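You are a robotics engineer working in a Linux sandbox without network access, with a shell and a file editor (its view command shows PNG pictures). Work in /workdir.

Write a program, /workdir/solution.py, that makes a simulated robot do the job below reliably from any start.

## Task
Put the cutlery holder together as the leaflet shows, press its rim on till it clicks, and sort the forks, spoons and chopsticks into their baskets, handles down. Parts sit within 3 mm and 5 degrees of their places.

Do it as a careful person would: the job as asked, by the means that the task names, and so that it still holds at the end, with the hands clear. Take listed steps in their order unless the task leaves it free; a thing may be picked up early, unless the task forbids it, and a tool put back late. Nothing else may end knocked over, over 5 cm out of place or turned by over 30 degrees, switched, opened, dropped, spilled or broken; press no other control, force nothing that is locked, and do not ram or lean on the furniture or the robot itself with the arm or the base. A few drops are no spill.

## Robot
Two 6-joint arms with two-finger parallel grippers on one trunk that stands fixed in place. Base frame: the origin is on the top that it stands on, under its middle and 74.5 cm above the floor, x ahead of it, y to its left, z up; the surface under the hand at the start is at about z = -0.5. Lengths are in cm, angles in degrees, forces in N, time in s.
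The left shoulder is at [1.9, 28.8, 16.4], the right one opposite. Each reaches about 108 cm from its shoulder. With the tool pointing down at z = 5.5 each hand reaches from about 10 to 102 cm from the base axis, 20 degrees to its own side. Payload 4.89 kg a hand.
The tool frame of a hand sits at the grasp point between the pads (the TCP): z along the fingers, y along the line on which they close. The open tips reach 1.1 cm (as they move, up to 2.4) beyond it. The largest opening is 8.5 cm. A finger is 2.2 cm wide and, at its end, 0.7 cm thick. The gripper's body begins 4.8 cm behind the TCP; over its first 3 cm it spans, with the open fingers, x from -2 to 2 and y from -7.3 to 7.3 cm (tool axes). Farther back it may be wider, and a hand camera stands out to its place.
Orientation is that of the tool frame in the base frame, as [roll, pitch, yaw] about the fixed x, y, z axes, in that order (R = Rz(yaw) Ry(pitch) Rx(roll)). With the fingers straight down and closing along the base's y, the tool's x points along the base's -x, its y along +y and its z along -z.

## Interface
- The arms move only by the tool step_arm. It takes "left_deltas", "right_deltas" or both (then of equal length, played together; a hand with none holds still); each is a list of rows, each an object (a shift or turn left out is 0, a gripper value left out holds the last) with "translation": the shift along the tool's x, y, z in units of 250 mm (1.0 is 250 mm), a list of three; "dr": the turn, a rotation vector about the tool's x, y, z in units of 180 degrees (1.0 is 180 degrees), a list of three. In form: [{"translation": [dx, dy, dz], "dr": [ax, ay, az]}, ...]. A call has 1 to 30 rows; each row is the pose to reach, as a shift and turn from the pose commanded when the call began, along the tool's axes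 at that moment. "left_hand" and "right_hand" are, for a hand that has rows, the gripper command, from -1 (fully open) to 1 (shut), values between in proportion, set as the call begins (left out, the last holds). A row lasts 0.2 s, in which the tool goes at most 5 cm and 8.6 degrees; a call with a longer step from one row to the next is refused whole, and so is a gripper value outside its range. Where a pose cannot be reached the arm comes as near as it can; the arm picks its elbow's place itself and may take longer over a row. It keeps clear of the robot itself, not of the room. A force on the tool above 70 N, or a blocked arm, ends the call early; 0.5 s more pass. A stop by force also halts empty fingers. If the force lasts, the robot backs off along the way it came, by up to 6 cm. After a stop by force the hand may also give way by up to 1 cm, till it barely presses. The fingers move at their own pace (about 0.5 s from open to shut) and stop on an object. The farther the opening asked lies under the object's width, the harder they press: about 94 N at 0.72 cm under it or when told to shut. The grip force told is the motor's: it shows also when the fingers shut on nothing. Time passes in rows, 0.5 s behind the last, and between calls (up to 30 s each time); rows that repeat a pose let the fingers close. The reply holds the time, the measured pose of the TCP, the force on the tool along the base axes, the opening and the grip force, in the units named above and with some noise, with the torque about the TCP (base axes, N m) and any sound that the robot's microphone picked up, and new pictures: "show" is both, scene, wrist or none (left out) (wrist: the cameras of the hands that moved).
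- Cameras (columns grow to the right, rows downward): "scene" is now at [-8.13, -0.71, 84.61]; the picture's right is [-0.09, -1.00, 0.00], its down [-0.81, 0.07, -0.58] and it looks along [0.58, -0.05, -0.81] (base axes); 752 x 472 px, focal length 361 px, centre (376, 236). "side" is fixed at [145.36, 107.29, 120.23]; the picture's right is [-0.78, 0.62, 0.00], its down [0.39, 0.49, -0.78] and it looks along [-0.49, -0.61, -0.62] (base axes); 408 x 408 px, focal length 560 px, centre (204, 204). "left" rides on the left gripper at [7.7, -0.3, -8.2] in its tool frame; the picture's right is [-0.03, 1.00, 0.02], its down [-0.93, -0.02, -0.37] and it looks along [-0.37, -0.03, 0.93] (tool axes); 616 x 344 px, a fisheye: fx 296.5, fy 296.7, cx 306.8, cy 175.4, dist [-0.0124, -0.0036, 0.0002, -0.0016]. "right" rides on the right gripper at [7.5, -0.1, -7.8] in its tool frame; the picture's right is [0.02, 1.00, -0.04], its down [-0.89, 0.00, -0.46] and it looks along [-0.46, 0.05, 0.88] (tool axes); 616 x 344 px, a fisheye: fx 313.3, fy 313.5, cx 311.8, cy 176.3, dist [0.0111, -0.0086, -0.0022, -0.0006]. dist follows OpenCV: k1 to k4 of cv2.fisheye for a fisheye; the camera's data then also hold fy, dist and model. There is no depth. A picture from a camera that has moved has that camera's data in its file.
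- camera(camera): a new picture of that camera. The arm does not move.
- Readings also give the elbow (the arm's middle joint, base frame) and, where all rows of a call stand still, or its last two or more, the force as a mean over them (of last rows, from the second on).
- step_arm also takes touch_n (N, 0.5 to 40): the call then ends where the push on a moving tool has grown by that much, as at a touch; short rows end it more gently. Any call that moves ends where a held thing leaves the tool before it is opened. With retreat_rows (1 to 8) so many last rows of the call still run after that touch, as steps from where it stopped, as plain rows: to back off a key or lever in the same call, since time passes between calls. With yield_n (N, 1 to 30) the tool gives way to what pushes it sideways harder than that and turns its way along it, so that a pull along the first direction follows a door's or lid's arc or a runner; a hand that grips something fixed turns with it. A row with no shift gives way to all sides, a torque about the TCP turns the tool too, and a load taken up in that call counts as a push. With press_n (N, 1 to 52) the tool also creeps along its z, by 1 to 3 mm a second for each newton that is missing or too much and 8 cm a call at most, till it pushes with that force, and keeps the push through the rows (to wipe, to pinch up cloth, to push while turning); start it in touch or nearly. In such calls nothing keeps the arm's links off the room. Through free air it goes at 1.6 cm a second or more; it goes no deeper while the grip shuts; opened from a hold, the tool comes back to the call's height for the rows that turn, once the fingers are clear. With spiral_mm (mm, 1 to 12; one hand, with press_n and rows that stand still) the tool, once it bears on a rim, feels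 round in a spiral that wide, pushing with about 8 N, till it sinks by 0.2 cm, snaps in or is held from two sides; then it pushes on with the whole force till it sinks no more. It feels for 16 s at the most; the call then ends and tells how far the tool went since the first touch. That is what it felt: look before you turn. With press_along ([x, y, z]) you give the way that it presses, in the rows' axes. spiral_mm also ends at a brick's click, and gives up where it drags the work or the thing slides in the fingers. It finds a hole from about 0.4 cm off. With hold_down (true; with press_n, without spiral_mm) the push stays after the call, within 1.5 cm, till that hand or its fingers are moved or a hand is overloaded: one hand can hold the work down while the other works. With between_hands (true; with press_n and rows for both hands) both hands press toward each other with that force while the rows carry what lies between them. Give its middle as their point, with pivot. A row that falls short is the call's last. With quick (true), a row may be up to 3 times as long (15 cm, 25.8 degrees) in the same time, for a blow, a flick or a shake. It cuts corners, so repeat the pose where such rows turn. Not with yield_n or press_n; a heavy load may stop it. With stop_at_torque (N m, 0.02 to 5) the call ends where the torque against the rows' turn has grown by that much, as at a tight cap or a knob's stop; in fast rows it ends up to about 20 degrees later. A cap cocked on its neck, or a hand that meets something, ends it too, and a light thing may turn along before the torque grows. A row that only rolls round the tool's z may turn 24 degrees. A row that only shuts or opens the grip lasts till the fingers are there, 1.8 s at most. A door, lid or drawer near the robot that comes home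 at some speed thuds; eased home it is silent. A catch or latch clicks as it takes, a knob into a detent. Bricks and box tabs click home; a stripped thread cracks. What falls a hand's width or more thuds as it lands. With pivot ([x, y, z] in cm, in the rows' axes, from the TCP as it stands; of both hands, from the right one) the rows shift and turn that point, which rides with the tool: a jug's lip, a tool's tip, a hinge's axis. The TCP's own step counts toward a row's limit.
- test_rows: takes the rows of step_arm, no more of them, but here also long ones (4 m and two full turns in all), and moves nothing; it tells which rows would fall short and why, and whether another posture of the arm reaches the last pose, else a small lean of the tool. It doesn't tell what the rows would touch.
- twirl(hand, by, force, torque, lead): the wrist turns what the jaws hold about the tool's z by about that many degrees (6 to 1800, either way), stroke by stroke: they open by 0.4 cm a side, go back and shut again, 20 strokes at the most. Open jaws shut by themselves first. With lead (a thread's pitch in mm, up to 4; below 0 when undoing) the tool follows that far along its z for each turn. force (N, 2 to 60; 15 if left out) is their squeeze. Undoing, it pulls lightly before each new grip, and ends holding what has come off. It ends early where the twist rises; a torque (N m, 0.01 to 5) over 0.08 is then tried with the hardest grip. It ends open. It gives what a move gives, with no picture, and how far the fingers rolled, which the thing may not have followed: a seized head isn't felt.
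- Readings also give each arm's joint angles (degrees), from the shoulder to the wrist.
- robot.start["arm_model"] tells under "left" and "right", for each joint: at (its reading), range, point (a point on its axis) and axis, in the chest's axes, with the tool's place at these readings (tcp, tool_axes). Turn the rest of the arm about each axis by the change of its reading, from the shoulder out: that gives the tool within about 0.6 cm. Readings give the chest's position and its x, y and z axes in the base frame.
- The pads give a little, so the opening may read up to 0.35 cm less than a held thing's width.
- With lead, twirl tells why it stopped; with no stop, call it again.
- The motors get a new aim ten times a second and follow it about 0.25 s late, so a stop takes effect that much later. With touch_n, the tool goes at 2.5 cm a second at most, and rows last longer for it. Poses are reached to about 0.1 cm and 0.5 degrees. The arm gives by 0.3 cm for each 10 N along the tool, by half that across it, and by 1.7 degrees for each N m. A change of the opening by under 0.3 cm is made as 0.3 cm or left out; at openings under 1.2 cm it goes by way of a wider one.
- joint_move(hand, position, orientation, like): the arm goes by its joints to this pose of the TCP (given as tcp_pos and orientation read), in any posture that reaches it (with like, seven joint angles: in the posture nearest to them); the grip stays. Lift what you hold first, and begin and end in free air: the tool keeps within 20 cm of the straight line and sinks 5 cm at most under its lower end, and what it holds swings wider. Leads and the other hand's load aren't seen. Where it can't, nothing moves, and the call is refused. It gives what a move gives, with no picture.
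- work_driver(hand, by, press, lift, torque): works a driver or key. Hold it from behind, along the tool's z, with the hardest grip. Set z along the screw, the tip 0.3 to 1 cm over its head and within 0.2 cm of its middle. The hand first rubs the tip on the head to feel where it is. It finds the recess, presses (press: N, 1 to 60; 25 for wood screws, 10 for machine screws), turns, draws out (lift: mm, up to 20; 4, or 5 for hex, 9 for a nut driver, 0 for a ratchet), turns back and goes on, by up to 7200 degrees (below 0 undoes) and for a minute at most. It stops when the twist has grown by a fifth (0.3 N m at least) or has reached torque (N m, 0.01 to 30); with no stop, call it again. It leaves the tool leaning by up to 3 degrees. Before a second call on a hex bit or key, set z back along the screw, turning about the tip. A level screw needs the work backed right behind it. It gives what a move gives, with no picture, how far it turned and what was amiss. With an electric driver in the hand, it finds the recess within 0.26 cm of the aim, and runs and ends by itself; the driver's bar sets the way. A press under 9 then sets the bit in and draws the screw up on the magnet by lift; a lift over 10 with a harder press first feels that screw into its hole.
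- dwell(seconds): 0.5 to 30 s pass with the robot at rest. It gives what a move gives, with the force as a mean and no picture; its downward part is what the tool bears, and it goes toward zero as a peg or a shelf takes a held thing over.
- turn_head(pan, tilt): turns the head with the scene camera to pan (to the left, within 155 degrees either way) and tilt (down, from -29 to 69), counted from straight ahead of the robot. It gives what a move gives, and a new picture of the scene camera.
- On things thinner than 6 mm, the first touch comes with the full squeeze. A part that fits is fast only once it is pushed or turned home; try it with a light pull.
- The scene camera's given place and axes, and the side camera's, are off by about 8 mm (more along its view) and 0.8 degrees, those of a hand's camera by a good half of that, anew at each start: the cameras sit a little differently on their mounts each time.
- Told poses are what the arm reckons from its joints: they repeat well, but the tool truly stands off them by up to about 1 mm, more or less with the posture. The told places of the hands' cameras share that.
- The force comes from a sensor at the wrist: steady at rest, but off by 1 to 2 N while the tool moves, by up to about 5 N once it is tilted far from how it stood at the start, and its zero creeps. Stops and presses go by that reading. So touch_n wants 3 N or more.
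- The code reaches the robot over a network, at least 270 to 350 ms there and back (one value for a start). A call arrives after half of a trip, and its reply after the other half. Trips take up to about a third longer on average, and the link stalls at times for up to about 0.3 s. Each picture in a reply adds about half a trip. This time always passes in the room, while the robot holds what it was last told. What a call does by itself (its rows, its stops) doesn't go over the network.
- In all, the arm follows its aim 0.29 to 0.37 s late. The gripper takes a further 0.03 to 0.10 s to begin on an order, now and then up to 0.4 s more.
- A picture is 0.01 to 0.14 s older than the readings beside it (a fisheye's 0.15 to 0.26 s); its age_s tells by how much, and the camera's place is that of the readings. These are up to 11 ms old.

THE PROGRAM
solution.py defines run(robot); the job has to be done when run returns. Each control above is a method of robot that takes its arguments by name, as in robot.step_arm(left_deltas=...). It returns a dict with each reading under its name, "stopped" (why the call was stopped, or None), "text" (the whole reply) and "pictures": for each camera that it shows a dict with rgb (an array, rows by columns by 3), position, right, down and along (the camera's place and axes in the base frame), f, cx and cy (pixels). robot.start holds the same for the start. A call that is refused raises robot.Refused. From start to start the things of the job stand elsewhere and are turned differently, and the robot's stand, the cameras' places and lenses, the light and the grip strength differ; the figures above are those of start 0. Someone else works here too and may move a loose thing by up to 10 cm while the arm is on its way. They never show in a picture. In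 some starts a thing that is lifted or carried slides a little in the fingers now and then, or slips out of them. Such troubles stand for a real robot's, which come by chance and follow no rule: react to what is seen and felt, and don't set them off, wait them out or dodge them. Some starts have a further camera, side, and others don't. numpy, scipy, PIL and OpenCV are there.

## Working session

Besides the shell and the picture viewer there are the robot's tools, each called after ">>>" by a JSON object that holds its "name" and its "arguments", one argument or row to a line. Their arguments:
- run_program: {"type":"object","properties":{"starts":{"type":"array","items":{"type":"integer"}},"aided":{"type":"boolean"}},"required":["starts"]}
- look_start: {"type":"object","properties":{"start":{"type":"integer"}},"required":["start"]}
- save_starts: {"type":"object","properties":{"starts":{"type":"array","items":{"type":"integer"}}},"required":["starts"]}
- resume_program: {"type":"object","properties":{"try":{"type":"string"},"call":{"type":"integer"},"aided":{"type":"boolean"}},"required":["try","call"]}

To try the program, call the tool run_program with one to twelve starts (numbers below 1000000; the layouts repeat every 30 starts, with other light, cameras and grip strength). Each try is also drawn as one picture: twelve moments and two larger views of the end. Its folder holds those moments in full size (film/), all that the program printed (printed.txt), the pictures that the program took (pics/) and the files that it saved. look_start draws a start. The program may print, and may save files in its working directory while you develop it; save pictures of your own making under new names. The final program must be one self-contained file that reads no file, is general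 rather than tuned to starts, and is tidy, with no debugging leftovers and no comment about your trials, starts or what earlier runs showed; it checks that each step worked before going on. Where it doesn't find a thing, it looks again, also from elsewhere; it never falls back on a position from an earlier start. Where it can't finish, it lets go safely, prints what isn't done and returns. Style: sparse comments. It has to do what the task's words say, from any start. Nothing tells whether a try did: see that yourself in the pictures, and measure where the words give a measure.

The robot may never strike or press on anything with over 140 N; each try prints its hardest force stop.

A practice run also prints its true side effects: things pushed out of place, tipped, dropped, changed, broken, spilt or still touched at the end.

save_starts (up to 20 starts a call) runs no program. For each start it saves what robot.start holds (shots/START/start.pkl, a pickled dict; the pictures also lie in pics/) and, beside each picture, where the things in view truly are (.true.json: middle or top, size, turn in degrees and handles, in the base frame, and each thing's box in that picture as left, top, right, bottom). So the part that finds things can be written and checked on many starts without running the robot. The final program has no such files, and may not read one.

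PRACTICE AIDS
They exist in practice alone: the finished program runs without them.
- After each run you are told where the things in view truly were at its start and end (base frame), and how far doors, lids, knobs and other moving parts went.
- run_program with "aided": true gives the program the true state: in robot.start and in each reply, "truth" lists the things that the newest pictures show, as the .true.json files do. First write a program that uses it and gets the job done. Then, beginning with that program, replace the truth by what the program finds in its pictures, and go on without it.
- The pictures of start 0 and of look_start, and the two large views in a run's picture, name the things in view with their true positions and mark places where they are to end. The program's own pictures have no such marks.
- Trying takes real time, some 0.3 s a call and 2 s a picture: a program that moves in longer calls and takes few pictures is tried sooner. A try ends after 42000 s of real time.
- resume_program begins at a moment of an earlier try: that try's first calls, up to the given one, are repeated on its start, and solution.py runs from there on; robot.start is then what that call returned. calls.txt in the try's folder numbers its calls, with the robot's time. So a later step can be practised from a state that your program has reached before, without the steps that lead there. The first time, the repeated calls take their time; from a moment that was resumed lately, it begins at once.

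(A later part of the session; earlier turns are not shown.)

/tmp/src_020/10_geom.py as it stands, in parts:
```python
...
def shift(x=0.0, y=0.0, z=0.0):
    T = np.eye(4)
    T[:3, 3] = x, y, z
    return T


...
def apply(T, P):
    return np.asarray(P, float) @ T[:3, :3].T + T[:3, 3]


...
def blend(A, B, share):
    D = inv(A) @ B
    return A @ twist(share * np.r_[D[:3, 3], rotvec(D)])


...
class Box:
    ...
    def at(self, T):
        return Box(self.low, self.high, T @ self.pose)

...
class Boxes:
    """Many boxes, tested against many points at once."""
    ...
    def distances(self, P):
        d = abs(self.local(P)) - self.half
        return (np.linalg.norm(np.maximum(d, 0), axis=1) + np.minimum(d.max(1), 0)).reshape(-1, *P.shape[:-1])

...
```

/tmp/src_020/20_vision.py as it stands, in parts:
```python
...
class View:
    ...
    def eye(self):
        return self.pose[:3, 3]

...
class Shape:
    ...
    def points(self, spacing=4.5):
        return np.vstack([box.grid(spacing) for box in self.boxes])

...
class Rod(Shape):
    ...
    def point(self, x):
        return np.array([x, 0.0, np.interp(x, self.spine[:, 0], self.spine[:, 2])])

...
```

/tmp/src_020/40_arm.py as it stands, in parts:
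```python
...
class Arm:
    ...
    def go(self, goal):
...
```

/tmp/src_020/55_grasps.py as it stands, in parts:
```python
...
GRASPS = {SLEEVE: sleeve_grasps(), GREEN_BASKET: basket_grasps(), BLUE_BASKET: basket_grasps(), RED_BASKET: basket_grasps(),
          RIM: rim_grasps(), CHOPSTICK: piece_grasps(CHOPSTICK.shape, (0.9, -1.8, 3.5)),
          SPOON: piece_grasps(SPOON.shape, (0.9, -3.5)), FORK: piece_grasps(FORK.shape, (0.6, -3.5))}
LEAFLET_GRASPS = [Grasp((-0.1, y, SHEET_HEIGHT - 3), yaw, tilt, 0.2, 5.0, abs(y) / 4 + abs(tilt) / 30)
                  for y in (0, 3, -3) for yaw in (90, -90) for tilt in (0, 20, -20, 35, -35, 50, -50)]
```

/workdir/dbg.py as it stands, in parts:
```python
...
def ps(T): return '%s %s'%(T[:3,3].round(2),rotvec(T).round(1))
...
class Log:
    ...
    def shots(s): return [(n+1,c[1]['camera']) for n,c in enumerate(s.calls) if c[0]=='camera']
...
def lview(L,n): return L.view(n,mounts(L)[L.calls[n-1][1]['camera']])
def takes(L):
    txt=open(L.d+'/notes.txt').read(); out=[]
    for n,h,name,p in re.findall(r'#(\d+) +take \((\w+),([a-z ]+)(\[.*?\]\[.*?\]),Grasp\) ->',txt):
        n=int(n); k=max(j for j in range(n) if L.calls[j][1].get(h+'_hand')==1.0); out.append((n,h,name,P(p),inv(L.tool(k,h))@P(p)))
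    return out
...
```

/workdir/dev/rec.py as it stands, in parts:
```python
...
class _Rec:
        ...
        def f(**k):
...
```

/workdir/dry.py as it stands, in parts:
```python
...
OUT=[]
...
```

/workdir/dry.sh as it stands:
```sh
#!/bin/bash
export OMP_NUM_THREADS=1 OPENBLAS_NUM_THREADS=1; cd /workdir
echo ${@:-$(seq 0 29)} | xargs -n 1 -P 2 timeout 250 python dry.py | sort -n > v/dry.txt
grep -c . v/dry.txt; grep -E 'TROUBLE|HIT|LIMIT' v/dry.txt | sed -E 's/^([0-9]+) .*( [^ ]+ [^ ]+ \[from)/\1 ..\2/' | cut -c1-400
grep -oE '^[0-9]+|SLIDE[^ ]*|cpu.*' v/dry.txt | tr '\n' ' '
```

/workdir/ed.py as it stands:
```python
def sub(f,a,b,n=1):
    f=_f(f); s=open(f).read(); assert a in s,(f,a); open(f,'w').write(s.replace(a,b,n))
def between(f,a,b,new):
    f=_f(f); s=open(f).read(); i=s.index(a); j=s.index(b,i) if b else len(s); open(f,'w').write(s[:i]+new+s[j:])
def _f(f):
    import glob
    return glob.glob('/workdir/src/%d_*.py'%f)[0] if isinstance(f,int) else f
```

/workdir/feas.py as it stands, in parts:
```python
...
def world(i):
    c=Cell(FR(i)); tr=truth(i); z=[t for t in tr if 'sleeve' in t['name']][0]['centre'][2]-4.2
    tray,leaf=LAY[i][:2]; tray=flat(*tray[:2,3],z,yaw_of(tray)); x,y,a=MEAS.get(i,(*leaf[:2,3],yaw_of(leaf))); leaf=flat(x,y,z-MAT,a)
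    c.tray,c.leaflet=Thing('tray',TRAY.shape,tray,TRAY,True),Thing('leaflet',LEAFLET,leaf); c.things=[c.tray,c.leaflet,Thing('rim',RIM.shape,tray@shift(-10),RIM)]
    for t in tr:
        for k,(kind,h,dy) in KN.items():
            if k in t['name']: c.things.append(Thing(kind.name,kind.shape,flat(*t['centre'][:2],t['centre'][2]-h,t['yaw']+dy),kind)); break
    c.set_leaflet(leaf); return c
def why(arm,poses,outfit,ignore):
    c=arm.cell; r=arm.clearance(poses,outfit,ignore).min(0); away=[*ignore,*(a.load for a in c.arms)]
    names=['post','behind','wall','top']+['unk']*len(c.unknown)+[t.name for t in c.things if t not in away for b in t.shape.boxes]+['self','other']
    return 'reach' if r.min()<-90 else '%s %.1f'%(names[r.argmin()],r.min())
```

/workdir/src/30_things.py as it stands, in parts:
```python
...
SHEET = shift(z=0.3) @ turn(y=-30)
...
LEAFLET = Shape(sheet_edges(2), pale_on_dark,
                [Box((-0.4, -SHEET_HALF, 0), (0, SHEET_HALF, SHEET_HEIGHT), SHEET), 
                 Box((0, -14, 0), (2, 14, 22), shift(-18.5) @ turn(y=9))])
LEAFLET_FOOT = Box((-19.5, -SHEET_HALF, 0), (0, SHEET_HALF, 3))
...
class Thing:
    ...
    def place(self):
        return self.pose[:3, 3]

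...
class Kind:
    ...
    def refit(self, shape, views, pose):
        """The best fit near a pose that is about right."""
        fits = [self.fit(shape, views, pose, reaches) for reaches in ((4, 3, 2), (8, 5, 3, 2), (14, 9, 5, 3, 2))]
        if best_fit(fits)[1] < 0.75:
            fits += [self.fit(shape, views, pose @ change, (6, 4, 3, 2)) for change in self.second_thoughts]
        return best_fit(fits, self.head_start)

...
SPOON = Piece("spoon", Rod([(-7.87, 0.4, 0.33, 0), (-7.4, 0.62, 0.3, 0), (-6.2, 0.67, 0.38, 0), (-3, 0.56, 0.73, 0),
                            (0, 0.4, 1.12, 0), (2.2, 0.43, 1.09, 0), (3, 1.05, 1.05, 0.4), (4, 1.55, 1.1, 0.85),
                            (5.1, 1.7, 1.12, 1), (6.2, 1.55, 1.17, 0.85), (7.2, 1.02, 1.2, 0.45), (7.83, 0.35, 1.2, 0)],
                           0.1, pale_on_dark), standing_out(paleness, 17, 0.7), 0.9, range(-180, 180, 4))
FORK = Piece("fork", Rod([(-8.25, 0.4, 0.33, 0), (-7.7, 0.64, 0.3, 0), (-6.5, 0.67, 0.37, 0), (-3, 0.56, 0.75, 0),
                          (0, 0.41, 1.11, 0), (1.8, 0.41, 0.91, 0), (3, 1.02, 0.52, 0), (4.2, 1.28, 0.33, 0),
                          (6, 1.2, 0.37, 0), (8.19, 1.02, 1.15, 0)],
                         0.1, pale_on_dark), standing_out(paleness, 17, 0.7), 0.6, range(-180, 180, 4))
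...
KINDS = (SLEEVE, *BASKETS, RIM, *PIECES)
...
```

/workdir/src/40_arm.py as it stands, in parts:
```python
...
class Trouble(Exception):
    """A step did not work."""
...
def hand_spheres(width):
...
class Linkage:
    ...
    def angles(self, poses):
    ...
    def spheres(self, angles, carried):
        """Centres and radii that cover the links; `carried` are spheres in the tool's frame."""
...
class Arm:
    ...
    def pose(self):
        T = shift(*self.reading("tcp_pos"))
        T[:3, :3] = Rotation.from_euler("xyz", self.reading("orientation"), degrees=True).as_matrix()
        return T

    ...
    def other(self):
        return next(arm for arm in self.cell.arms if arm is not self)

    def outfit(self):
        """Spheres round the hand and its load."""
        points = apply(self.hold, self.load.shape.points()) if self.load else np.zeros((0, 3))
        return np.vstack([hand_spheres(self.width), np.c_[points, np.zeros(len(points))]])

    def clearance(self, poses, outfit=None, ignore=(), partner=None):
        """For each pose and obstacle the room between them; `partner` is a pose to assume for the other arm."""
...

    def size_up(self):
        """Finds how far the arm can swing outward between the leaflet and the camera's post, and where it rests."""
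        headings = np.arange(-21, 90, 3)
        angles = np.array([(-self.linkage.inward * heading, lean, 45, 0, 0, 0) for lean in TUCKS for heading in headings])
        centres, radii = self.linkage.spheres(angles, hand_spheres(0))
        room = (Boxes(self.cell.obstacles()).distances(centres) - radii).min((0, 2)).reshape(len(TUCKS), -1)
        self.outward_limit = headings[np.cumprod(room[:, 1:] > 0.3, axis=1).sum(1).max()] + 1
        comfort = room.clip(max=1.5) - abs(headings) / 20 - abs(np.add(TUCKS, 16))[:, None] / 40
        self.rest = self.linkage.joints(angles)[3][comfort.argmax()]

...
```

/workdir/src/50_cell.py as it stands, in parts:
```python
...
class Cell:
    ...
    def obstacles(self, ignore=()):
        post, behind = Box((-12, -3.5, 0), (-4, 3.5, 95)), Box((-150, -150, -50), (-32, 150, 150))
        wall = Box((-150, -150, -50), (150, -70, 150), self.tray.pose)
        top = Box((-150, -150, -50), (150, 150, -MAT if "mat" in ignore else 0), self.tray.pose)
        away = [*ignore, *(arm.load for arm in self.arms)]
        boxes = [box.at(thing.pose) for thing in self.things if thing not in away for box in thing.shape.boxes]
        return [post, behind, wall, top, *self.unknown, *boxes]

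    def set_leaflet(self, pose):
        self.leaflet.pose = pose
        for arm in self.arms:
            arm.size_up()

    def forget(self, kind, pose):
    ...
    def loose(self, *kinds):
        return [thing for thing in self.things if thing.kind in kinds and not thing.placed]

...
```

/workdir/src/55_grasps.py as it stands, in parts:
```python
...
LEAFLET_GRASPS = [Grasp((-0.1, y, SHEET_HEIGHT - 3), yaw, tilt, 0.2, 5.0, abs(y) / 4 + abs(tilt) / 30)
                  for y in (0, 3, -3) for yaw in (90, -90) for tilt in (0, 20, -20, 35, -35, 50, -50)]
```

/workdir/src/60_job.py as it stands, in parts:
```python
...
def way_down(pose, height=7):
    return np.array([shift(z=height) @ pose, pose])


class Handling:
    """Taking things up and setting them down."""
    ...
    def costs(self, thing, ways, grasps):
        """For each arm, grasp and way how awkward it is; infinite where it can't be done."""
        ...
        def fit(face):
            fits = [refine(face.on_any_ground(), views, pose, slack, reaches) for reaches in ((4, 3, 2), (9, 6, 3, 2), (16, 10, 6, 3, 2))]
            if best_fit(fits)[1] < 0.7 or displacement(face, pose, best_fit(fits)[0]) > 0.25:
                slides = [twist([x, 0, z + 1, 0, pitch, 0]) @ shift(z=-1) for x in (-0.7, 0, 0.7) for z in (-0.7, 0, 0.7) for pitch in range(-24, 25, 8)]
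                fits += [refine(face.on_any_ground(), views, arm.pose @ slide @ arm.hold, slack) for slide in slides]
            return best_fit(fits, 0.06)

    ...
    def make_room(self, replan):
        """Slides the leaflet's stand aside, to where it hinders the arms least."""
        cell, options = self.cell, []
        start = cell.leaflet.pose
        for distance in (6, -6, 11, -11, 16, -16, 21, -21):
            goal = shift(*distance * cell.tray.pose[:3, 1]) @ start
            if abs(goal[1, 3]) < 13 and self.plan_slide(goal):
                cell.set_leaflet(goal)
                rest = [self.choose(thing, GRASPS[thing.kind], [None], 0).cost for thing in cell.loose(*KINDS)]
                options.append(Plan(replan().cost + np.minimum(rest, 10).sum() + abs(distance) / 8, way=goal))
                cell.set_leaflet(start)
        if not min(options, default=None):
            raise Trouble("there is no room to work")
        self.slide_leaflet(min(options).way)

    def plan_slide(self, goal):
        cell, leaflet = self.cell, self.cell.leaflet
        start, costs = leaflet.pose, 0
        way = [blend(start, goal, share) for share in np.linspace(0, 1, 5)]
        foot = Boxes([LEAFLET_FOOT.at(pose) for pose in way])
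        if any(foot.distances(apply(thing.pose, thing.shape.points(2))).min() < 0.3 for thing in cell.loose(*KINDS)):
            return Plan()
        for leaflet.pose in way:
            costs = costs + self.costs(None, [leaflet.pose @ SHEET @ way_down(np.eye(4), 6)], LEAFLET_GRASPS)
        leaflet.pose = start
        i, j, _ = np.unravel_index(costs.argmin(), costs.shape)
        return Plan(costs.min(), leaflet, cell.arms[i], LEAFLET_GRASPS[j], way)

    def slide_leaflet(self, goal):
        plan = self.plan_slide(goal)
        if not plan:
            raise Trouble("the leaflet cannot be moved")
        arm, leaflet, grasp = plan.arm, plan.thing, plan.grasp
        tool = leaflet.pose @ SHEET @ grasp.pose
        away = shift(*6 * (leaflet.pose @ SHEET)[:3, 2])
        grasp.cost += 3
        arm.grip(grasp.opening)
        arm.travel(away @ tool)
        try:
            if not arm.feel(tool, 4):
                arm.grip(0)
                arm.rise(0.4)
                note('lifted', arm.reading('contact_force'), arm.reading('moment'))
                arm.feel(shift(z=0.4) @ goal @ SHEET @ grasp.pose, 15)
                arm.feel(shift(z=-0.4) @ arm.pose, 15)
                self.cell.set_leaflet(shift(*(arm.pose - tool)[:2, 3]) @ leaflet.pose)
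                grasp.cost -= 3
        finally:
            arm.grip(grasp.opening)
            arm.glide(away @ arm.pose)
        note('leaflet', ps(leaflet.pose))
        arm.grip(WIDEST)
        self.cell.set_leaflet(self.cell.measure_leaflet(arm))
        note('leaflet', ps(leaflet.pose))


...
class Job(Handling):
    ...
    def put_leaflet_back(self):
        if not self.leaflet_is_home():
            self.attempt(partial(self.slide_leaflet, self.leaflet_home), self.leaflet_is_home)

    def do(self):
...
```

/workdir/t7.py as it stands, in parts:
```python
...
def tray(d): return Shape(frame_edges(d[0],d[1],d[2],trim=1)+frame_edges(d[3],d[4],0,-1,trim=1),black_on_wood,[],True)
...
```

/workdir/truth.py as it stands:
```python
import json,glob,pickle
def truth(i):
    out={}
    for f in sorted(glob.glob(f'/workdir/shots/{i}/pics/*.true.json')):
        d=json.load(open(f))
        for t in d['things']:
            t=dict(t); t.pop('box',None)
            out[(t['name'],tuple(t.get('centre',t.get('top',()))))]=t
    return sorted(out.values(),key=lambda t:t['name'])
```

```bash
cd /workdir && cat feas.py dry_extra.py; cat > t1.py <<'E'
from feas import *
import builtins; builtins.note=lambda *a:None
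c=world(7); J=Job(c); print(ps(c.tray.pose),ps(c.leaflet.pose))
for a in c.arms:
  for g in LEAFLET_GRASPS:
    T=c.leaflet.pose@SHEET@way_down(np.eye(4),6)@g.pose
    cl=a.clearance(T,hand_spheres(5),[None,'mat'],a.other.rest); ang=a.linkage.angles(T)
    if cl.min()>-20: print(a.name,g.point[1],ps(T[1]),ang[1].round(0),'wall %.1f'%cl[:,2].min(),'post %.1f'%cl[:,0].min(),'rest %.1f'%cl[:,3:].min(), a.outward_limit)
E
python t1.py
```

```text
from dbg import *
LAY=pickle.load(open('/workdir/layout.pkl','rb'))
KN={'sleeve':(SLEEVE,4.2,90),'green':(GREEN_BASKET,5.2,90),'blue':(BLUE_BASKET,5.2,90),'red fork':(RED_BASKET,5.2,90),'red chop':(CHOPSTICK,1.1,0),'cream spoon':(SPOON,.6,0),'cream fork':(FORK,.6,0)}
MEAS={19:(26.0,10.2,0.7),3:(30.5,13.0,6.5),7:(30.7,15.6,-1.8),9:(26.1,-9.4,-1.1),29:(28.6,-8.6,-5.5),2:(30.5,-8.6,8.7),13:(37.1,12.3,-3.6),0:(34.0,-3.8,4.6)}
class FR:
    Refused=KeyError
    def __init__(s,i): s.start=pickle.load(open('/workdir/shots/%d/start.pkl'%i,'rb'))
def world(i):
    c=Cell(FR(i)); tr=truth(i); z=[t for t in tr if 'sleeve' in t['name']][0]['centre'][2]-4.2
    tray,leaf=LAY[i][:2]; tray=flat(*tray[:2,3],z,yaw_of(tray)); x,y,a=MEAS.get(i,(*leaf[:2,3],yaw_of(leaf))); leaf=flat(x,y,z-MAT,a)
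    c.tray,c.leaflet=Thing('tray',TRAY.shape,tray,TRAY,True),Thing('leaflet',LEAFLET,leaf); c.things=[c.tray,c.leaflet,Thing('rim',RIM.shape,tray@shift(-10),RIM)]
    for t in tr:
        for k,(kind,h,dy) in KN.items():
            if k in t['name']: c.things.append(Thing(kind.name,kind.shape,flat(*t['centre'][:2],t['centre'][2]-h,t['yaw']+dy),kind)); break
    c.set_leaflet(leaf); return c
def why(arm,poses,outfit,ignore):
    c=arm.cell; r=arm.clearance(poses,outfit,ignore).min(0); away=[*ignore,*(a.load for a in c.arms)]
    names=['post','behind','wall','top']+['unk']*len(c.unknown)+[t.name for t in c.things if t not in away for b in t.shape.boxes]+['self','other']
    return 'reach' if r.min()<-90 else '%s %.1f'%(names[r.argmin()],r.min())
_tr=Arm.travel
def tr(s,g):
    try: _tr(s,g)
    except Trouble: OUT.append('[from %s %s to %s %s]'%(s.linkage.angles(s.pose[None]).round(),why(s,[s.pose],None,()),s.linkage.angles(g[None]).round(),why(s,[g],None,()))); raise
Arm.travel=tr
_mr=Handling.make_room
def mr(s,f):
    try: _mr(s,f)
    except Trouble:
        k=min((t.kind for t in s.cell.loose(*KINDS)),key=KINDS.index)
        for t in s.cell.loose(k): OUT.append('{%s %s take %s spots %d}'%(t.name,t.place.round(),np.isfinite(s.costs(t,[way_down(t.pose)],GRASPS[k])).sum((1,2)),len(s.free_spots(t))))
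        raise
Handling.make_room=mr
[48.76  7.23  0.6 ] [ 0.   0.  -3.4] [30.7 15.6 -0.2] [ 0.   0.  -1.8]
left 0 [16.06 16.06 25.26] [-108.8  112.3  -30.1] [ -63.  -39.  137.   16.   26. -148.] wall 65.8 post 8.7 rest 1.1 7
left 0 [15.94 15.66 25.46] [-105.7   99.2  -10.1] [ -70.  -23.  126.  -10.   34. -166.] wall 62.2 post 0.6 rest 1.1 7
left 0 [15.96 16.47 25.46] [-109.4  124.1  -52.1] [ -42.  -60.  148.   35.    2. -124.] wall 70.2 post 11.3 rest 1.1 7
left 0 [16.04 15.04 25.25] [-97.2  78.1  16.3] [-71.  -1. 110. -47.  35. 171.] wall 50.2 post 1.4 rest -2.8 7
left 0 [16.06 16.06 25.26] [111.9 108.5  29.1] [-63. -39. 137.  16.  26.  32.] wall 69.6 post 8.7 rest 1.1 7
left 0 [15.96 16.47 25.46] [108.7  95.8   8.7] [-42. -60. 148.  35.   2.  56.] wall 73.7 post 14.3 rest 1.1 7
left 0 [15.94 15.66 25.46] [112.6 120.   51.5] [-70. -23. 126. -10.  34.  14.] wall 62.2 post 0.6 rest 1.1 7
left 0 [15.94 15.34 25.43] [-107.6 -123.5  -67.4] [-71. -12. 117. -29.  36.   2.] wall 55.7 post 0.8 rest 1.1 7
left 0 [16.04 15.04 25.25] [ -92.7 -115.4  -76.6] [-71.  -1. 110. -47.  35.  -9.] wall 50.2 post 1.4 rest -0.2 7
left 3 [16.16 19.06 25.26] [-108.8  112.3  -30.1] [ -59.  -46.  140.   18.   25. -143.] wall 68.8 post 11.4 rest 1.1 7
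left 3 [16.03 18.66 25.46] [-105.7   99.2  -10.1] [ -68.  -28.  129.   -8.   35. -164.] wall 65.2 post 3.0 rest 1.1 7
left 3 [16.14 18.04 25.25] [-97.2  78.1  16.3] [-69.  -5. 114. -46.  36. 172.] wall 53.2 post 2.2 rest -2.8 7
left 3 [16.16 19.06 25.26] [111.9 108.5  29.1] [-59. -46. 140.  18.  25.  37.] wall 72.6 post 11.6 rest 1.1 7
left 3 [16.03 18.66 25.46] [112.6 120.   51.5] [-68. -28. 129.  -8.  35.  16.] wall 65.2 post 3.0 rest 1.1 7
left 3 [16.04 18.33 25.43] [-107.6 -123.5  -67.4] [-69. -16. 121. -28.  37.   3.] wall 58.7 post 0.9 rest 1.1 7
left 3 [16.14 18.04 25.25] [ -92.7 -115.4  -76.6] [-69.  -5. 114. -46.  36.  -8.] wall 53.2 post 2.2 rest -0.2 7
left -3 [15.97 13.06 25.26] [-108.8  112.3  -30.1] [ -66.  -32.  135.   14.   27. -151.] wall 62.8 post 6.0 rest 1.1 7
left -3 [15.87 13.47 25.46] [-109.4  124.1  -52.1] [ -51.  -50.  146.   35.    8. -132.] wall 67.2 post 9.5 rest 1.1 7
left -3 [15.95 12.04 25.25] [-97.2  78.1  16.3] [-72.   3. 105. -48.  34. 170.] wall 47.2 post 1.4 rest -2.8 7
left -3 [15.97 13.06 25.26] [111.9 108.5  29.1] [-66. -32. 135.  14.  27.  29.] wall 66.6 post 6.0 rest 1.1 7
left -3 [15.87 13.47 25.46] [108.7  95.8   8.7] [-51. -50. 146.  35.   8.  48.] wall 70.7 post 12.2 rest 1.1 7
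left -3 [15.84 12.66 25.46] [112.6 120.   51.5] [-72. -18. 122. -11.  34.  11.] wall 59.2 post -0.7 rest 1.1 7
left -3 [15.85 12.34 25.43] [-107.6 -123.5  -67.4] [-73.  -7. 113. -30.  35.  -0.] wall 52.7 post 0.1 rest 1.1 7
left -3 [15.95 12.04 25.25] [ -92.7 -115.4  -76.6] [-72.   3. 105. -48.  34. -10.] wall 47.2 post 1.4 rest -0.2 7
right 0 [16.06 16.06 25.26] [-108.8  112.3  -30.1] [ 79.  13.  95.   5. -30. -11.] wall 11.6 post -1.7 rest -0.9 88
right 0 [15.94 15.66 25.46] [-105.7   99.2  -10.1] [ 76.   6. 112.  28. -23. -23.] wall 11.8 post -1.8 rest 1.1 88
right 0 [15.96 16.47 25.46] [-109.4  124.1  -52.1] [ 79.  25.  75. -18. -31.   2.] wall 11.6 post 6.1 rest -6.8 88
right 0 [15.94 15.34 25.43] [-102.    88.9    3.6] [ 73.   4. 122.  43. -14. -31.] wall 10.9 post 0.0 rest 0.5 88
right 0 [15.99 16.79 25.43] [ 102.9 -125.9   66.7] [ 79.  35.  59. -35. -30.  10.] wall 11.7 post 4.6 rest -6.1 88
right 0 [16.04 15.04 25.25] [-97.2  78.1  16.3] [ 67.   5. 131.  56.  -2. -36.] wall 10.7 post 3.0 rest -2.8 88
right 0 [16.11 17.08 25.25] [  88.3 -117.3   75.3] [ 78.  48.  40. -51. -27.  17.] wall 11.8 post -2.7 rest -3.8 88
right 0 [16.06 16.06 25.26] [111.9 108.5  29.1] [ 79.  13.  95.   5. -30. 169.] wall 11.6 post -1.7 rest -0.9 88
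right 0 [15.94 15.66 25.46] [112.6 120.   51.5] [ 76.   6. 112.  28. -23. 157.] wall 11.8 post -1.8 rest 1.1 88
right 0 [15.99 16.79 25.43] [104.7  85.6  -5.4] [  79.   35.   59.  -35.  -30. -170.] wall 11.7 post 4.6 rest -6.1 88
right 0 [15.94 15.34 25.43] [-107.6 -123.5  -67.4] [ 73.   4. 122.  43. -14. 149.] wall 10.9 post 0.0 rest 1.1 88
right 0 [16.11 17.08 25.25] [ 99.7  75.1 -18.4] [  78.   48.   40.  -51.  -27. -163.] wall 11.8 post -2.7 rest -3.8 88
right 0 [16.04 15.04 25.25] [ -92.7 -115.4  -76.6] [ 67.   5. 131.  56.  -2. 144.] wall 10.7 post 3.0 rest -0.2 88
right 3 [16.16 19.06 25.26] [-108.8  112.3  -30.1] [ 79.  17.  90.   5. -30. -10.] wall 11.6 post 0.2 rest -3.3 88
right 3 [16.03 18.66 25.46] [-105.7   99.2  -10.1] [ 77.  10. 107.  28. -23. -22.] wall 11.7 post -1.6 rest 1.1 88
right 3 [16.06 19.46 25.46] [-109.4  124.1  -52.1] [ 80.  29.  69. -18. -31.   2.] wall 11.6 post 8.1 rest -7.0 88
right 3 [16.04 18.33 25.43] [-102.    88.9    3.6] [ 74.   7. 118.  43. -15. -30.] wall 11.9 post -0.4 rest 0.5 88
right 3 [16.08 19.79 25.43] [ 102.9 -125.9   66.7] [ 79.  40.  50. -35. -30.  10.] wall 11.7 post 1.6 rest -5.9 88
right 3 [16.14 18.04 25.25] [-97.2  78.1  16.3] [ 69.   9. 127.  56.  -3. -35.] wall 12.2 post 2.2 rest -2.8 88
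right 3 [16.16 19.06 25.26] [111.9 108.5  29.1] [ 79.  17.  90.   5. -30. 170.] wall 11.6 post 0.2 rest -3.3 88
right 3 [16.03 18.66 25.46] [112.6 120.   51.5] [ 77.  10. 107.  28. -23. 158.] wall 11.7 post -1.6 rest -0.7 88
right 3 [16.08 19.79 25.43] [104.7  85.6  -5.4] [  79.   40.   50.  -35.  -30. -170.] wall 11.7 post 1.6 rest -5.9 88
right 3 [16.04 18.33 25.43] [-107.6 -123.5  -67.4] [ 74.   7. 118.  43. -15. 150.] wall 11.9 post -0.4 rest 1.1 88
right 3 [16.14 18.04 25.25] [ -92.7 -115.4  -76.6] [ 69.   9. 127.  56.  -3. 145.] wall 12.2 post 2.2 rest -0.2 88
right -3 [15.97 13.06 25.26] [-108.8  112.3  -30.1] [ 78.   9. 100.   6. -29. -12.] wall 11.7 post -2.1 rest 1.1 88
right -3 [15.84 12.66 25.46] [-105.7   99.2  -10.1] [ 76.   2. 116.  28. -23. -24.] wall 10.5 post -1.6 rest 1.1 88
right -3 [15.87 13.47 25.46] [-109.4  124.1  -52.1] [ 79.  20.  81. -18. -31.   1.] wall 11.6 post 3.4 rest -5.2 88
right -3 [15.85 12.34 25.43] [-102.    88.9    3.6] [ 71.  -1. 127.  43. -13. -32.] wall 7.8 post 0.6 rest 0.5 88
right -3 [15.9  13.79 25.43] [ 102.9 -125.9   66.7] [ 79.  31.  66. -35. -30.  10.] wall 11.7 post 7.4 rest -6.4 88
right -3 [15.95 12.04 25.25] [-97.2  78.1  16.3] [ 65.   1. 136.  56.   0. -37.] wall 7.5 post 3.8 rest -2.8 88
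right -3 [16.01 14.08 25.25] [  88.3 -117.3   75.3] [ 78.  42.  51. -51. -27.  17.] wall 11.8 post 0.7 rest -4.4 88
right -3 [15.97 13.06 25.26] [111.9 108.5  29.1] [ 78.   9. 100.   6. -29. 168.] wall 11.7 post -2.1 rest 0.6 88
right -3 [15.84 12.66 25.46] [112.6 120.   51.5] [ 76.   2. 116.  28. -23. 156.] wall 10.5 post -1.6 rest 1.1 88
right -3 [15.9  13.79 25.43] [104.7  85.6  -5.4] [  79.   31.   66.  -35.  -30. -170.] wall 11.7 post 7.4 rest -6.4 88
right -3 [15.85 12.34 25.43] [-107.6 -123.5  -67.4] [ 71.  -1. 127.  43. -13. 148.] wall 7.8 post 0.6 rest 1.1 88
right -3 [16.01 14.08 25.25] [ 99.7  75.1 -18.4] [  78.   42.   51.  -51.  -27. -163.] wall 11.8 post 0.7 rest -4.4 88
right -3 [15.95 12.04 25.25] [ -92.7 -115.4  -76.6] [ 65.   1. 136.  56.   0. 143.] wall 7.5 post 3.8 rest -0.2 88
```

```bash
cd /workdir && cat > t1.py <<'E'
from feas import *
import builtins; builtins.note=lambda *a:None
c=world(7); J=Job(c); print(ps(c.tray.pose),ps(c.leaflet.pose))
sp=max(c.loose(SPOON),key=lambda t:t.place[1]); start=c.leaflet.pose
for d in (0,-6,-11,-16,-21):
    goal=shift(*d*c.tray.pose[:3,1])@start; p=J.plan_slide(goal)
    foot=Boxes([LEAFLET_FOOT.at(goal)])
    c.set_leaflet(goal)
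    print(d,ps(goal),p.cost,p.arm and p.arm.name,[a.outward_limit for a in c.arms],np.isfinite(J.costs(sp,[way_down(sp.pose)],GRASPS[SPOON])).sum((1,2)),[(t.name,t.place.round()) for t in c.loose(*KINDS) if foot.distances(apply(t.pose,t.shape.points(2))).min()<.3])
    print('   ',[[why(a,way_down(sp.pose)@g.pose,hand_spheres(2.6),[sp,'mat']) for g in GRASPS[SPOON][:20:2]] for a in c.arms])
    c.set_leaflet(start)
E
python t1.py; grep -n "slide_leaflet\|leant" runs/020_start127/notes.txt | cut -c1-200
```

```text
[48.76  7.23  0.6 ] [ 0.   0.  -3.4] [30.7 15.6 -0.2] [ 0.   0.  -1.8]
0 [30.7 15.6 -0.2] [ 0.   0.  -1.8] 13.12978098812463 left [np.int64(7), np.int64(88)] [0 0] []
    [['leaflet -6.1', 'leaflet -5.3', 'leaflet -3.4', 'leaflet -2.0', 'leaflet -2.6', 'leaflet -4.7', 'leaflet -2.6', 'leaflet -2.0', 'leaflet -3.4', 'reach'], ['reach', 'reach', 'reach', 'reach', 'other -3.1', 'leaflet -3.1', 'other -3.1', 'reach', 'reach', 'reach']]
-6 [30.34  9.61 -0.2 ] [ 0.   0.  -1.8] 12.214906925367421 left [np.int64(7), np.int64(88)] [0 0] []
    [['leaflet -6.1', 'leaflet -5.5', 'leaflet -3.6', 'leaflet -2.2', 'leaflet -2.8', 'leaflet -4.6', 'leaflet -2.8', 'leaflet -2.2', 'leaflet -3.6', 'reach'], ['reach', 'reach', 'reach', 'reach', 'other -3.1', 'leaflet -3.4', 'other -3.1', 'reach', 'reach', 'reach']]
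-11 [30.05  4.62 -0.2 ] [ 0.   0.  -1.8] 16.264082219032016 left [np.int64(25), np.int64(88)] [0 0] []
    [['leaflet -1.3', 'leaflet -1.9', 'leaflet -1.8', 'leaflet -1.3', 'leaflet -1.7', 'blue basket -3.3', 'leaflet -1.7', 'leaflet -1.3', 'leaflet -1.8', 'reach'], ['reach', 'reach', 'reach', 'reach', 'other -3.1', 'leaflet -3.5', 'other -3.1', 'reach', 'reach', 'reach']]
-16 [29.75 -0.37 -0.2 ] [ 0.   0.  -1.8] inf left [np.int64(88), np.int64(88)] [42  0] []
    [['top 1.1', 'top 1.1', 'top 1.0', 'top 1.0', 'blue basket 0.5', 'blue basket -3.3', 'blue basket 0.5', 'top 1.0', 'top 1.0', 'reach'], ['reach', 'reach', 'reach', 'reach', 'other -3.1', 'leaflet -3.6', 'other -3.1', 'reach', 'reach', 'reach']]
-21 [29.45 -5.36 -0.2 ] [ 0.   0.  -1.8] inf left [np.int64(88), np.int64(16)] [42  0] []
    [['top 1.1', 'top 1.1', 'top 1.0', 'top 1.0', 'blue basket 0.5', 'blue basket -3.3', 'blue basket 0.5', 'top 1.0', 'top 1.0', 'reach'], ['reach', 'reach', 'reach', 'reach', 'other -3.1', 'leaflet -3.7', 'other -3.1', 'reach', 'reach', 'reach']]
164:#434 TEXT the right forearm leant on something, up to 66 N / hardest press of base, trunk or arm so far: 60 N / stops so far: 1 / stopped in row 16 (right hand): the arm was blocked (forearm on so
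166:#436 TEXT the right forearm leant on something, up to 5 N / hardest press of base, trunk or arm so far: 60 N / stops so far: 1
167:#437 TEXT the right forearm leant on something, up to 73 N / hardest press of base, trunk or arm so far: 72 N / stops so far: 2 / stopped in row 4 (right hand): the arm was blocked (forearm on som
168:#437 slide_leaflet ([29.7  -0.34 -0.19][ 0.   0.  -1.4]) TROUBLE the right hand met something
171:#439 TEXT the right forearm leant on something, up to 34 N / hardest press of base, trunk or arm so far: 72 N / stops so far: 3 / stopped in row 4 (right hand): the arm was blocked (forearm on som
412:#650 TEXT the right forearm leant on something, up to 116 N / hardest press of base, trunk or arm so far: 75 N / stops so far: 4 / stopped in row 16 (right hand): the arm was blocked (forearm on s
413:#650 slide_leaflet ([30.66 15.64 -0.19][ 0.   0.  -1.4]) TROUBLE the right arm met something
```

```bash
cd /workdir && grep -h "lifted" runs/020*/notes.txt | sed -e 's/  */ /g' | cut -c1-80 | head -20; python - <<'E'
from ed import *
sub(55,"for y in (0, 3, -3)","for y in (0, 3, -3, 6, -6, 9, -9)")
E
python t1.py | grep -v '^  '
```

```text
#506 lifted [-0.4 -1. -2.6] [0.07 0.27 0.06]
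#734 lifted [-0.4 -0.6 -1.5] [0.21 0.22 0.02]
#588 lifted [ 0. 1. -3.] [-0.1 0.19 -0.05]
#647 lifted [-0.2 1. -2.8] [-0.09 0.17 -0.06]
#81 lifted [-0.2 -0.1 -3.8] [-0.01 0.12 -0.07]
#684 lifted [-1.3 -0.1 -4.3] [-0.05 -0.07 -0.02]
#511 lifted [-0.8 0.2 -4.3] [-0.01 0.07 0.03]
#667 lifted [-0.8 -0.3 -5.8] [-0.01 0.04 0.06]
#432 lifted [-0.6 0.3 -4.9] [-0.02 0. -0.27]
#131 lifted [-0.6 1.2 -1.7] [-0.23 0.12 -0.11]
#646 lifted [-1.7 1.4 -3.5] [-0.15 -0.17 -0.18]
#508 lifted [-2.5 0.5 -1.5] [-0.06 -0.09 0.09]
#622 lifted [-0.7 0.1 -0.6] [-0.19 0.18 -0.03]
#309 lifted [-0.6 0.8 -1. ] [-0.15 0.01 -0.07]
#616 lifted [-1.5 0.4 -0.6] [-0.1 -0.07 -0.04]
[48.76  7.23  0.6 ] [ 0.   0.  -3.4] [30.7 15.6 -0.2] [ 0.   0.  -1.8]
0 [30.7 15.6 -0.2] [ 0.   0.  -1.8] 13.12978098812463 left [np.int64(7), np.int64(88)] [0 0] []
-6 [30.34  9.61 -0.2 ] [ 0.   0.  -1.8] 12.214906925367421 left [np.int64(7), np.int64(88)] [0 0] []
-11 [30.05  4.62 -0.2 ] [ 0.   0.  -1.8] 16.264082219032016 left [np.int64(25), np.int64(88)] [0 0] []
-16 [29.75 -0.37 -0.2 ] [ 0.   0.  -1.8] inf left [np.int64(88), np.int64(88)] [42  0] []
-21 [29.45 -5.36 -0.2 ] [ 0.   0.  -1.8] inf left [np.int64(88), np.int64(16)] [42  0] []
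```

```bash
cd /workdir && cat > t1.py <<'E'
from feas import *
import builtins; builtins.note=lambda *a:None
c=world(7); J=Job(c); start=c.leaflet.pose
a=c.arms[0]
for g in LEAFLET_GRASPS:
    out=[]
    for d in (0,-4,-8,-12,-14,-16):
        c.leaflet.pose=shift(*d*c.tray.pose[:3,1])@start
        T=c.leaflet.pose@SHEET@way_down(np.eye(4),6)@g.pose
        r=a.clearance(T,hand_spheres(5),[None,'mat'],a.other.rest).min(0); out.append((r.argmin()-len(r)*(r.argmin()>len(r)-3),r.min()))
    if min(o[1] for o in out)>-4.5: print(g.point[1],round(np.degrees(np.arcsin(g.pose[2,0]))),' '.join('%d:%.1f'%o for o in out))
print(ps(c.arms[1].rest))
E
python t1.py
```

```text
0 0 6:1.1 6:1.1 6:1.1 0:-1.5 0:-1.9 0:-2.0
0 -50 5:-2.8 5:-2.8 5:-2.8 5:-2.8 5:-2.8 -1:-3.6
0 0 6:1.1 6:1.1 6:1.1 0:-1.5 0:-1.9 0:-2.0
0 20 0:0.6 0:-0.9 0:-1.1 0:-2.0 0:-2.3 0:-2.6
0 35 0:0.8 0:-0.3 0:-1.1 0:-1.1 0:-1.1 0:-1.1
0 50 5:-0.2 5:-0.2 5:-0.2 5:-0.2 -1:-1.8 -1:-3.6
3 0 6:1.1 6:1.1 6:1.1 0:0.5 0:-1.1 0:-1.9
3 -50 5:-2.8 5:-2.8 5:-2.8 5:-2.8 5:-2.8 5:-2.8
3 0 6:1.1 6:1.1 6:1.1 0:0.5 0:-1.1 0:-1.9
3 20 6:1.1 0:-0.1 0:-1.0 0:-1.3 0:-1.9 0:-2.3
3 35 0:0.9 0:0.5 0:-0.5 0:-1.2 0:-1.2 0:-1.2
3 50 5:-0.2 5:-0.2 5:-0.2 5:-0.2 5:-0.2 -1:-0.9
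-3 0 6:1.1 6:1.1 0:-0.9 0:-1.8 0:-2.0 0:-2.1
-3 20 1:-1.0 6:1.1 6:1.1 6:1.1 6:1.1 0:0.3
-3 0 6:1.1 6:1.1 0:-0.9 0:-1.8 0:-2.0 0:-2.1
-3 -20 1:-1.0 6:1.1 6:1.1 6:1.1 6:1.1 0:0.3
-3 20 0:-0.7 0:-1.0 0:-1.7 0:-2.5 0:-2.6 0:-2.6
-3 35 0:0.1 0:-0.8 0:-1.0 0:-1.1 0:-0.7 -1:-1.7
6 0 1:-1.8 6:1.1 6:1.1 6:1.1 6:1.1 0:-0.4
6 0 1:-1.8 6:1.1 6:1.1 6:1.1 6:1.1 0:-0.4
6 20 6:1.1 6:1.1 0:-0.6 0:-1.2 0:-1.3 0:-1.5
6 35 6:1.1 0:0.8 0:0.3 0:-0.8 0:-1.2 0:-1.2
6 50 5:-0.2 5:-0.2 5:-0.2 5:-0.2 5:-0.2 5:-0.2
-6 0 6:1.1 0:-0.2 0:-1.7 0:-1.9 0:-2.4 0:-2.7
-6 20 6:1.1 6:1.1 6:1.1 0:1.0 0:-0.1 0:-1.1
-6 0 6:1.1 0:-0.2 0:-1.7 0:-1.9 0:-2.4 0:-2.7
-6 -20 6:1.1 6:1.1 6:1.1 0:1.0 0:-0.1 0:-1.1
-6 20 0:-0.8 0:-1.3 0:-2.2 0:-2.5 0:-2.6 0:-2.6
-6 35 0:-0.6 0:-1.0 0:-1.0 -1:-0.7 -1:-2.6 -1:-4.4
9 20 6:1.1 6:1.1 6:1.1 0:-1.0 0:-1.2 0:-1.3
9 35 6:1.1 6:1.1 0:0.6 0:-0.2 0:-0.6 0:-1.1
9 50 5:-0.2 5:-0.2 5:-0.2 5:-0.2 5:-0.2 5:-0.2
-9 0 0:0.6 0:-1.5 0:-1.8 0:-2.5 0:-2.9 0:-3.2
-9 20 6:1.1 6:1.1 6:1.1 0:-0.6 0:-1.1 0:-1.3
-9 35 1:-0.3 6:1.1 6:1.1 6:1.1 6:1.1 6:1.1
-9 0 0:0.6 0:-1.5 0:-1.8 0:-2.5 0:-2.9 0:-3.2
-9 -20 6:1.1 6:1.1 6:1.1 0:-0.6 0:-1.1 0:-1.3
-9 20 0:-0.9 0:-2.0 0:-2.5 0:-2.5 0:-2.5 -1:-2.1
-9 -35 1:-0.3 5:0.5 5:0.5 5:0.5 5:0.5 5:0.5
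[ 23.27 -28.6   67.32] [  0. 180.   0.]
```

```bash
cd /workdir && python - <<'E'
from ed import *
sub(60,"and self.plan_slide(goal):","and self.leaflet_stops(goal):")
sub(60,"        self.slide_leaflet(min(options).way)\n","        self.move_leaflet(min(options).way)\n")
between(60,"    def plan_slide","        foot = Boxes","""    def plan_slide(self, start, goal):
        cell, leaflet = self.cell, self.cell.leaflet
        actual, costs = leaflet.pose, 0
        way = [blend(start, goal, share) for share in np.linspace(0, 1, 5)]
""")
sub(60,"        leaflet.pose = start\n","        leaflet.pose = actual\n")
between(60,"    def slide_leaflet","        if not plan:\n            raise Trouble(\"the leaflet cannot","""    def leaflet_stops(self, goal):
        \"\"\"Where the hand lets go of the leaflet on its way: at the goal only, if one grip will do.\"\"\"
        for count in (2, 3, 4):
            stops = [blend(self.cell.leaflet.pose, goal, share) for share in np.linspace(0, 1, count)]
            if all(map(self.plan_slide, stops, stops[1:])):
                return stops[1:]
        return []

    def move_leaflet(self, goal):
        for stop in self.leaflet_stops(goal) or [goal]:
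            self.slide_leaflet(stop)

    def slide_leaflet(self, goal):
        plan = self.plan_slide(self.cell.leaflet.pose, goal)
""")
sub(60,"partial(self.slide_leaflet, self.leaflet_home)","partial(self.move_leaflet, self.leaflet_home)")
E
CH=1 ./dry.sh; echo; grep -o 'h[0-9]' v/dry.txt | sort | uniq -c; grep h0 v/dry.txt | cut -c1-250
```

```text
30
9 slL0 grL0 blL0 reL20 riR0 chL45!h2 chL45!h2 chL0>chL-55!h2 SLIDE+11 chR35h2 spR25h2 spR-25h2 spL45h2 spL12>spR35h2 foR45h2 foR-45h2 foR25h2 foL0>foR45h2 SLIDE-11 HIT-1.4/12.4@park | 1390s cpu 24
19 slR0 HIT-1.1/29.0@park grR0 blR0 reL0 riL0 chR35!h2 chR35!h2 chR25!h2 chR25!h2 spR45!h2 spR-55!h2 spR12>spR45!h2 SLIDE-11 spL25h2 foL-25h2 foL25h2 foR12>foL25h2 foR12>foL25h2 SLIDE+11 | 1339s cpu 19
0 cpu 13 1 SLIDE+6 SLIDE-6 cpu 23 2 SLIDE+11 SLIDE-11 cpu 22 3 SLIDE-11 SLIDE+11 cpu 27 4 SLIDE+6 SLIDE-6 cpu 16 5 cpu 18 6 SLIDE-11 SLIDE+11 cpu 29 7 SLIDE-8 SLIDE-8 SLIDE+8 SLIDE+8 cpu 22 8 SLIDE-11 SLIDE+11 cpu 18 9 SLIDE+11 SLIDE-11 cpu 24 10 SLIDE-6 SLIDE+6 cpu 26 11 cpu 22 12 cpu 13 13 cpu 21 14 SLIDE-11 SLIDE+11 cpu 23 15 SLIDE+6 SLIDE-6 cpu 22 16 SLIDE+11 SLIDE-11 cpu 22 17 SLIDE+11 SLIDE-11 cpu 21 18 SLIDE-6 SLIDE+6 cpu 33 19 SLIDE-11 SLIDE+11 cpu 19 20 SLIDE-6 SLIDE+6 cpu 26 21 SLIDE-11 SLIDE+11 cpu 25 22 cpu 12 23 cpu 14 24 cpu 8 25 cpu 13 26 cpu 20 27 SLIDE-6 SLIDE+6 cpu 21 28 cpu 17 29 SLIDE+11 SLIDE-11 cpu 16 
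    360 h2
```

```bash
cd /workdir && cat >> dry_extra.py <<'E'
_sl2=Handling.slide_leaflet
def sl2(s,g):
    _sl2(s,g)
    for a in s.cell.arms:
        an=a.linkage.angles(a.pose[None]); c,rad=a.linkage.spheres(an,a.outfit()); d=(Boxes([b.at(s.cell.leaflet.pose) for b in LEAFLET.boxes]).distances(c)-rad)
        if d.min()<0.2: OUT.append('HIT-rest %s %s %s %.1f -> %s'%(a.name,an.round(),np.unravel_index(d.argmin(),d.shape),d.min(),a.linkage.angles(a.rest[None]).round()))
Handling.slide_leaflet=sl2
E
./dry.sh 9 19 29 2; cat v/dry.txt | cut -c130-500
```

```text
4
9 slL0 grL0 blL0 reL20 riR0 chL45! chL45! chL0>chL-55! SLIDE+11 chR35 spR25 spR-25 spL45 spL12>spR35 foR45 foR-45 foR25 foL0>foR45 SLIDE-11 HIT-1.4/12.4@park | 1157s cpu 19
19 slR0 HIT-1.1/29.0@park grR0 blR0 reL0 riL0 chR35! chR35! chR25! chR25! spR45! spR-55! spR12>spR45! SLIDE-11 spL25 foL-25 foL25 foR12>foL25 foR12>foL25 SLIDE+11 | 1124s cpu 16
2 SLIDE+11 SLIDE-11 cpu 19 9 SLIDE+11 SLIDE-11 cpu 19 19 SLIDE-11 SLIDE+11 cpu 16 29 SLIDE+11 SLIDE-11 cpu 14 oR0>foL45 SLIDE-11 | 1249s cpu 19
5 SLIDE-11 HIT-1.4/12.4@park | 1157s cpu 19
 foR12>foL25 foR12>foL25 SLIDE+11 | 1124s cpu 16
60s cpu 14
```

```bash
cd /workdir && cp dry_extra.py /tmp/de.py && cat >> dry_extra.py <<'E'
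_pk=Arm.park
def pk(s):
    n=len(OUT); p=s.pose; r=_pk(s)
    if len(OUT)>n or not r: print('PARK',r,s.name,s.width,s.linkage.angles(np.array([p,s.rest])).round(),why(s,[p],None,()),why(s,[s.rest],None,()),[f.name for f in traceback.extract_stack()][-6:])
    return r
Arm.park=pk
E
timeout 200 python dry.py 9 | cut -c1-400; cp /tmp/de.py dry_extra.py
```

```text
PARK True right 8.5 [[ -0. -16.  45.   0.  -0.  -0.]
 [ 15. -16.  45.   0.   0.   0.]] leaflet -1.7 leaflet 1.9 ['slide_leaflet', 'ml', 'measure_leaflet', 'look', 'reach', 'pk']
9 slL0 grL0 blL0 reL20 riR0 chL45! chL45! chL0>chL-55! SLIDE+11 chR35 spR25 spR-25 spL45 spL12>spR35 foR45 foR-45 foR25 foL0>foR45 SLIDE-11 HIT-1.4/12.4@park | 1157s cpu 21
```

```bash
cd /workdir && python - <<'E'
from ed import *
sub(40,"    def size_up(self):","    def size_up(self, obstacles):")
sub(40,"room = (Boxes(self.cell.obstacles()).distances(centres) - radii).min((0, 2))","room = (Boxes(obstacles).distances(centres) - radii).min((0, 2))")
sub(50,"""    def set_leaflet(self, pose):
        self.leaflet.pose = pose
        for arm in self.arms:
            arm.size_up()
""","""    def set_leaflet(self, pose, way=()):
        \"\"\"The arms keep clear of the leaflet, and of the way that it is to go.\"\"\"
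        self.leaflet.pose = pose
        for arm in self.arms:
            arm.size_up(self.obstacles() + [box.at(stop) for stop in way for box in LEAFLET.boxes])
""")
sub(60,"""        for leaflet.pose in way:
""","""        cell.set_leaflet(start, way)
        for leaflet.pose in way:
""")
sub(60,"        leaflet.pose = actual\n","        cell.set_leaflet(actual)\n")
sub(60,"        grasp.cost += 3\n","        self.cell.set_leaflet(leaflet.pose, plan.way)\n        grasp.cost += 3\n")
E
./dry.sh
```

```text
30
19 slR0 HIT-1.1/29.0@park grR0 blR0 reL0 riL0 chR35! chR35! chR25! chR25! spR45! spR-55! spR12>spR45! SLIDE-11 spL25 foL-25 foL25 foR12>foL25 foR12>foL25 SLIDE+11 | 1124s cpu 18
0 cpu 11 1 SLIDE+6 SLIDE-6 cpu 20 2 SLIDE+11 SLIDE-11 cpu 19 3 SLIDE-11 SLIDE+11 cpu 22 4 SLIDE+6 SLIDE-6 cpu 14 5 cpu 14 6 SLIDE-11 SLIDE+11 cpu 27 7 SLIDE-8 SLIDE-8 SLIDE+8 SLIDE+8 cpu 20 8 SLIDE-11 SLIDE+11 cpu 16 9 SLIDE+11 SLIDE-11 cpu 22 10 SLIDE-6 SLIDE+6 cpu 24 11 cpu 19 12 cpu 12 13 cpu 18 14 SLIDE-11 SLIDE+11 cpu 22 15 SLIDE+6 SLIDE-6 cpu 22 16 SLIDE+11 SLIDE-11 cpu 23 17 SLIDE+11 SLIDE-11 cpu 20 18 SLIDE-6 SLIDE+6 cpu 32 19 SLIDE-11 SLIDE+11 cpu 18 20 SLIDE-6 SLIDE+6 cpu 24 21 SLIDE-11 SLIDE+11 cpu 23 22 cpu 11 23 cpu 13 24 cpu 7 25 cpu 12 26 cpu 20 27 SLIDE-6 SLIDE+6 cpu 21 28 cpu 15 29 SLIDE+11 SLIDE-11 cpu 16 
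```

```bash
cd /workdir && cat > t3.py <<'E'
# rival-kind test in the close views, and check_load on parts
from dbg import *
import builtins; builtins.note=lambda *a:None
R=[]
for d in sorted(glob.glob('runs/020_*')):
    L=Log(d); sh=L.shots()
    for n,h,name,p,hold in takes(L):
        if name not in('spoon','fork'): continue
        V=[lview(L,k) for k,c in sh if k<n and c==h][-2:] if 0 else [lview(L,k) for k in [k for k,c in sh if k<n and c==h][-2:]]
        own,riv=(SPOON,FORK) if name=='spoon' else (FORK,SPOON)
        R.append((name=='fork',max(own.fit(f,V,p,(4,3,2))[1] for f in own.faces),max(riv.refit(f,V,p)[1] for f in riv.faces)))
R=np.array(R)
for k in (0,1):
    r=R[R[:,0]==k]; print(len(r),np.sort(r[:,1])[:6],np.sort(r[:,2])[::-1][:6],np.sort(r[:,1]-r[:,2])[:6])
E
OMP_NUM_THREADS=1 timeout 550 python t3.py
```

```text
63 [0.63 0.63 0.68 0.69 0.69 0.7 ] [0.57 0.54 0.53 0.52 0.5  0.5 ] [0.14 0.17 0.21 0.22 0.23 0.26]
68 [0.6  0.6  0.62 0.63 0.66 0.66] [0.57 0.57 0.56 0.55 0.55 0.54] [0.08 0.08 0.08 0.13 0.14 0.18]
```

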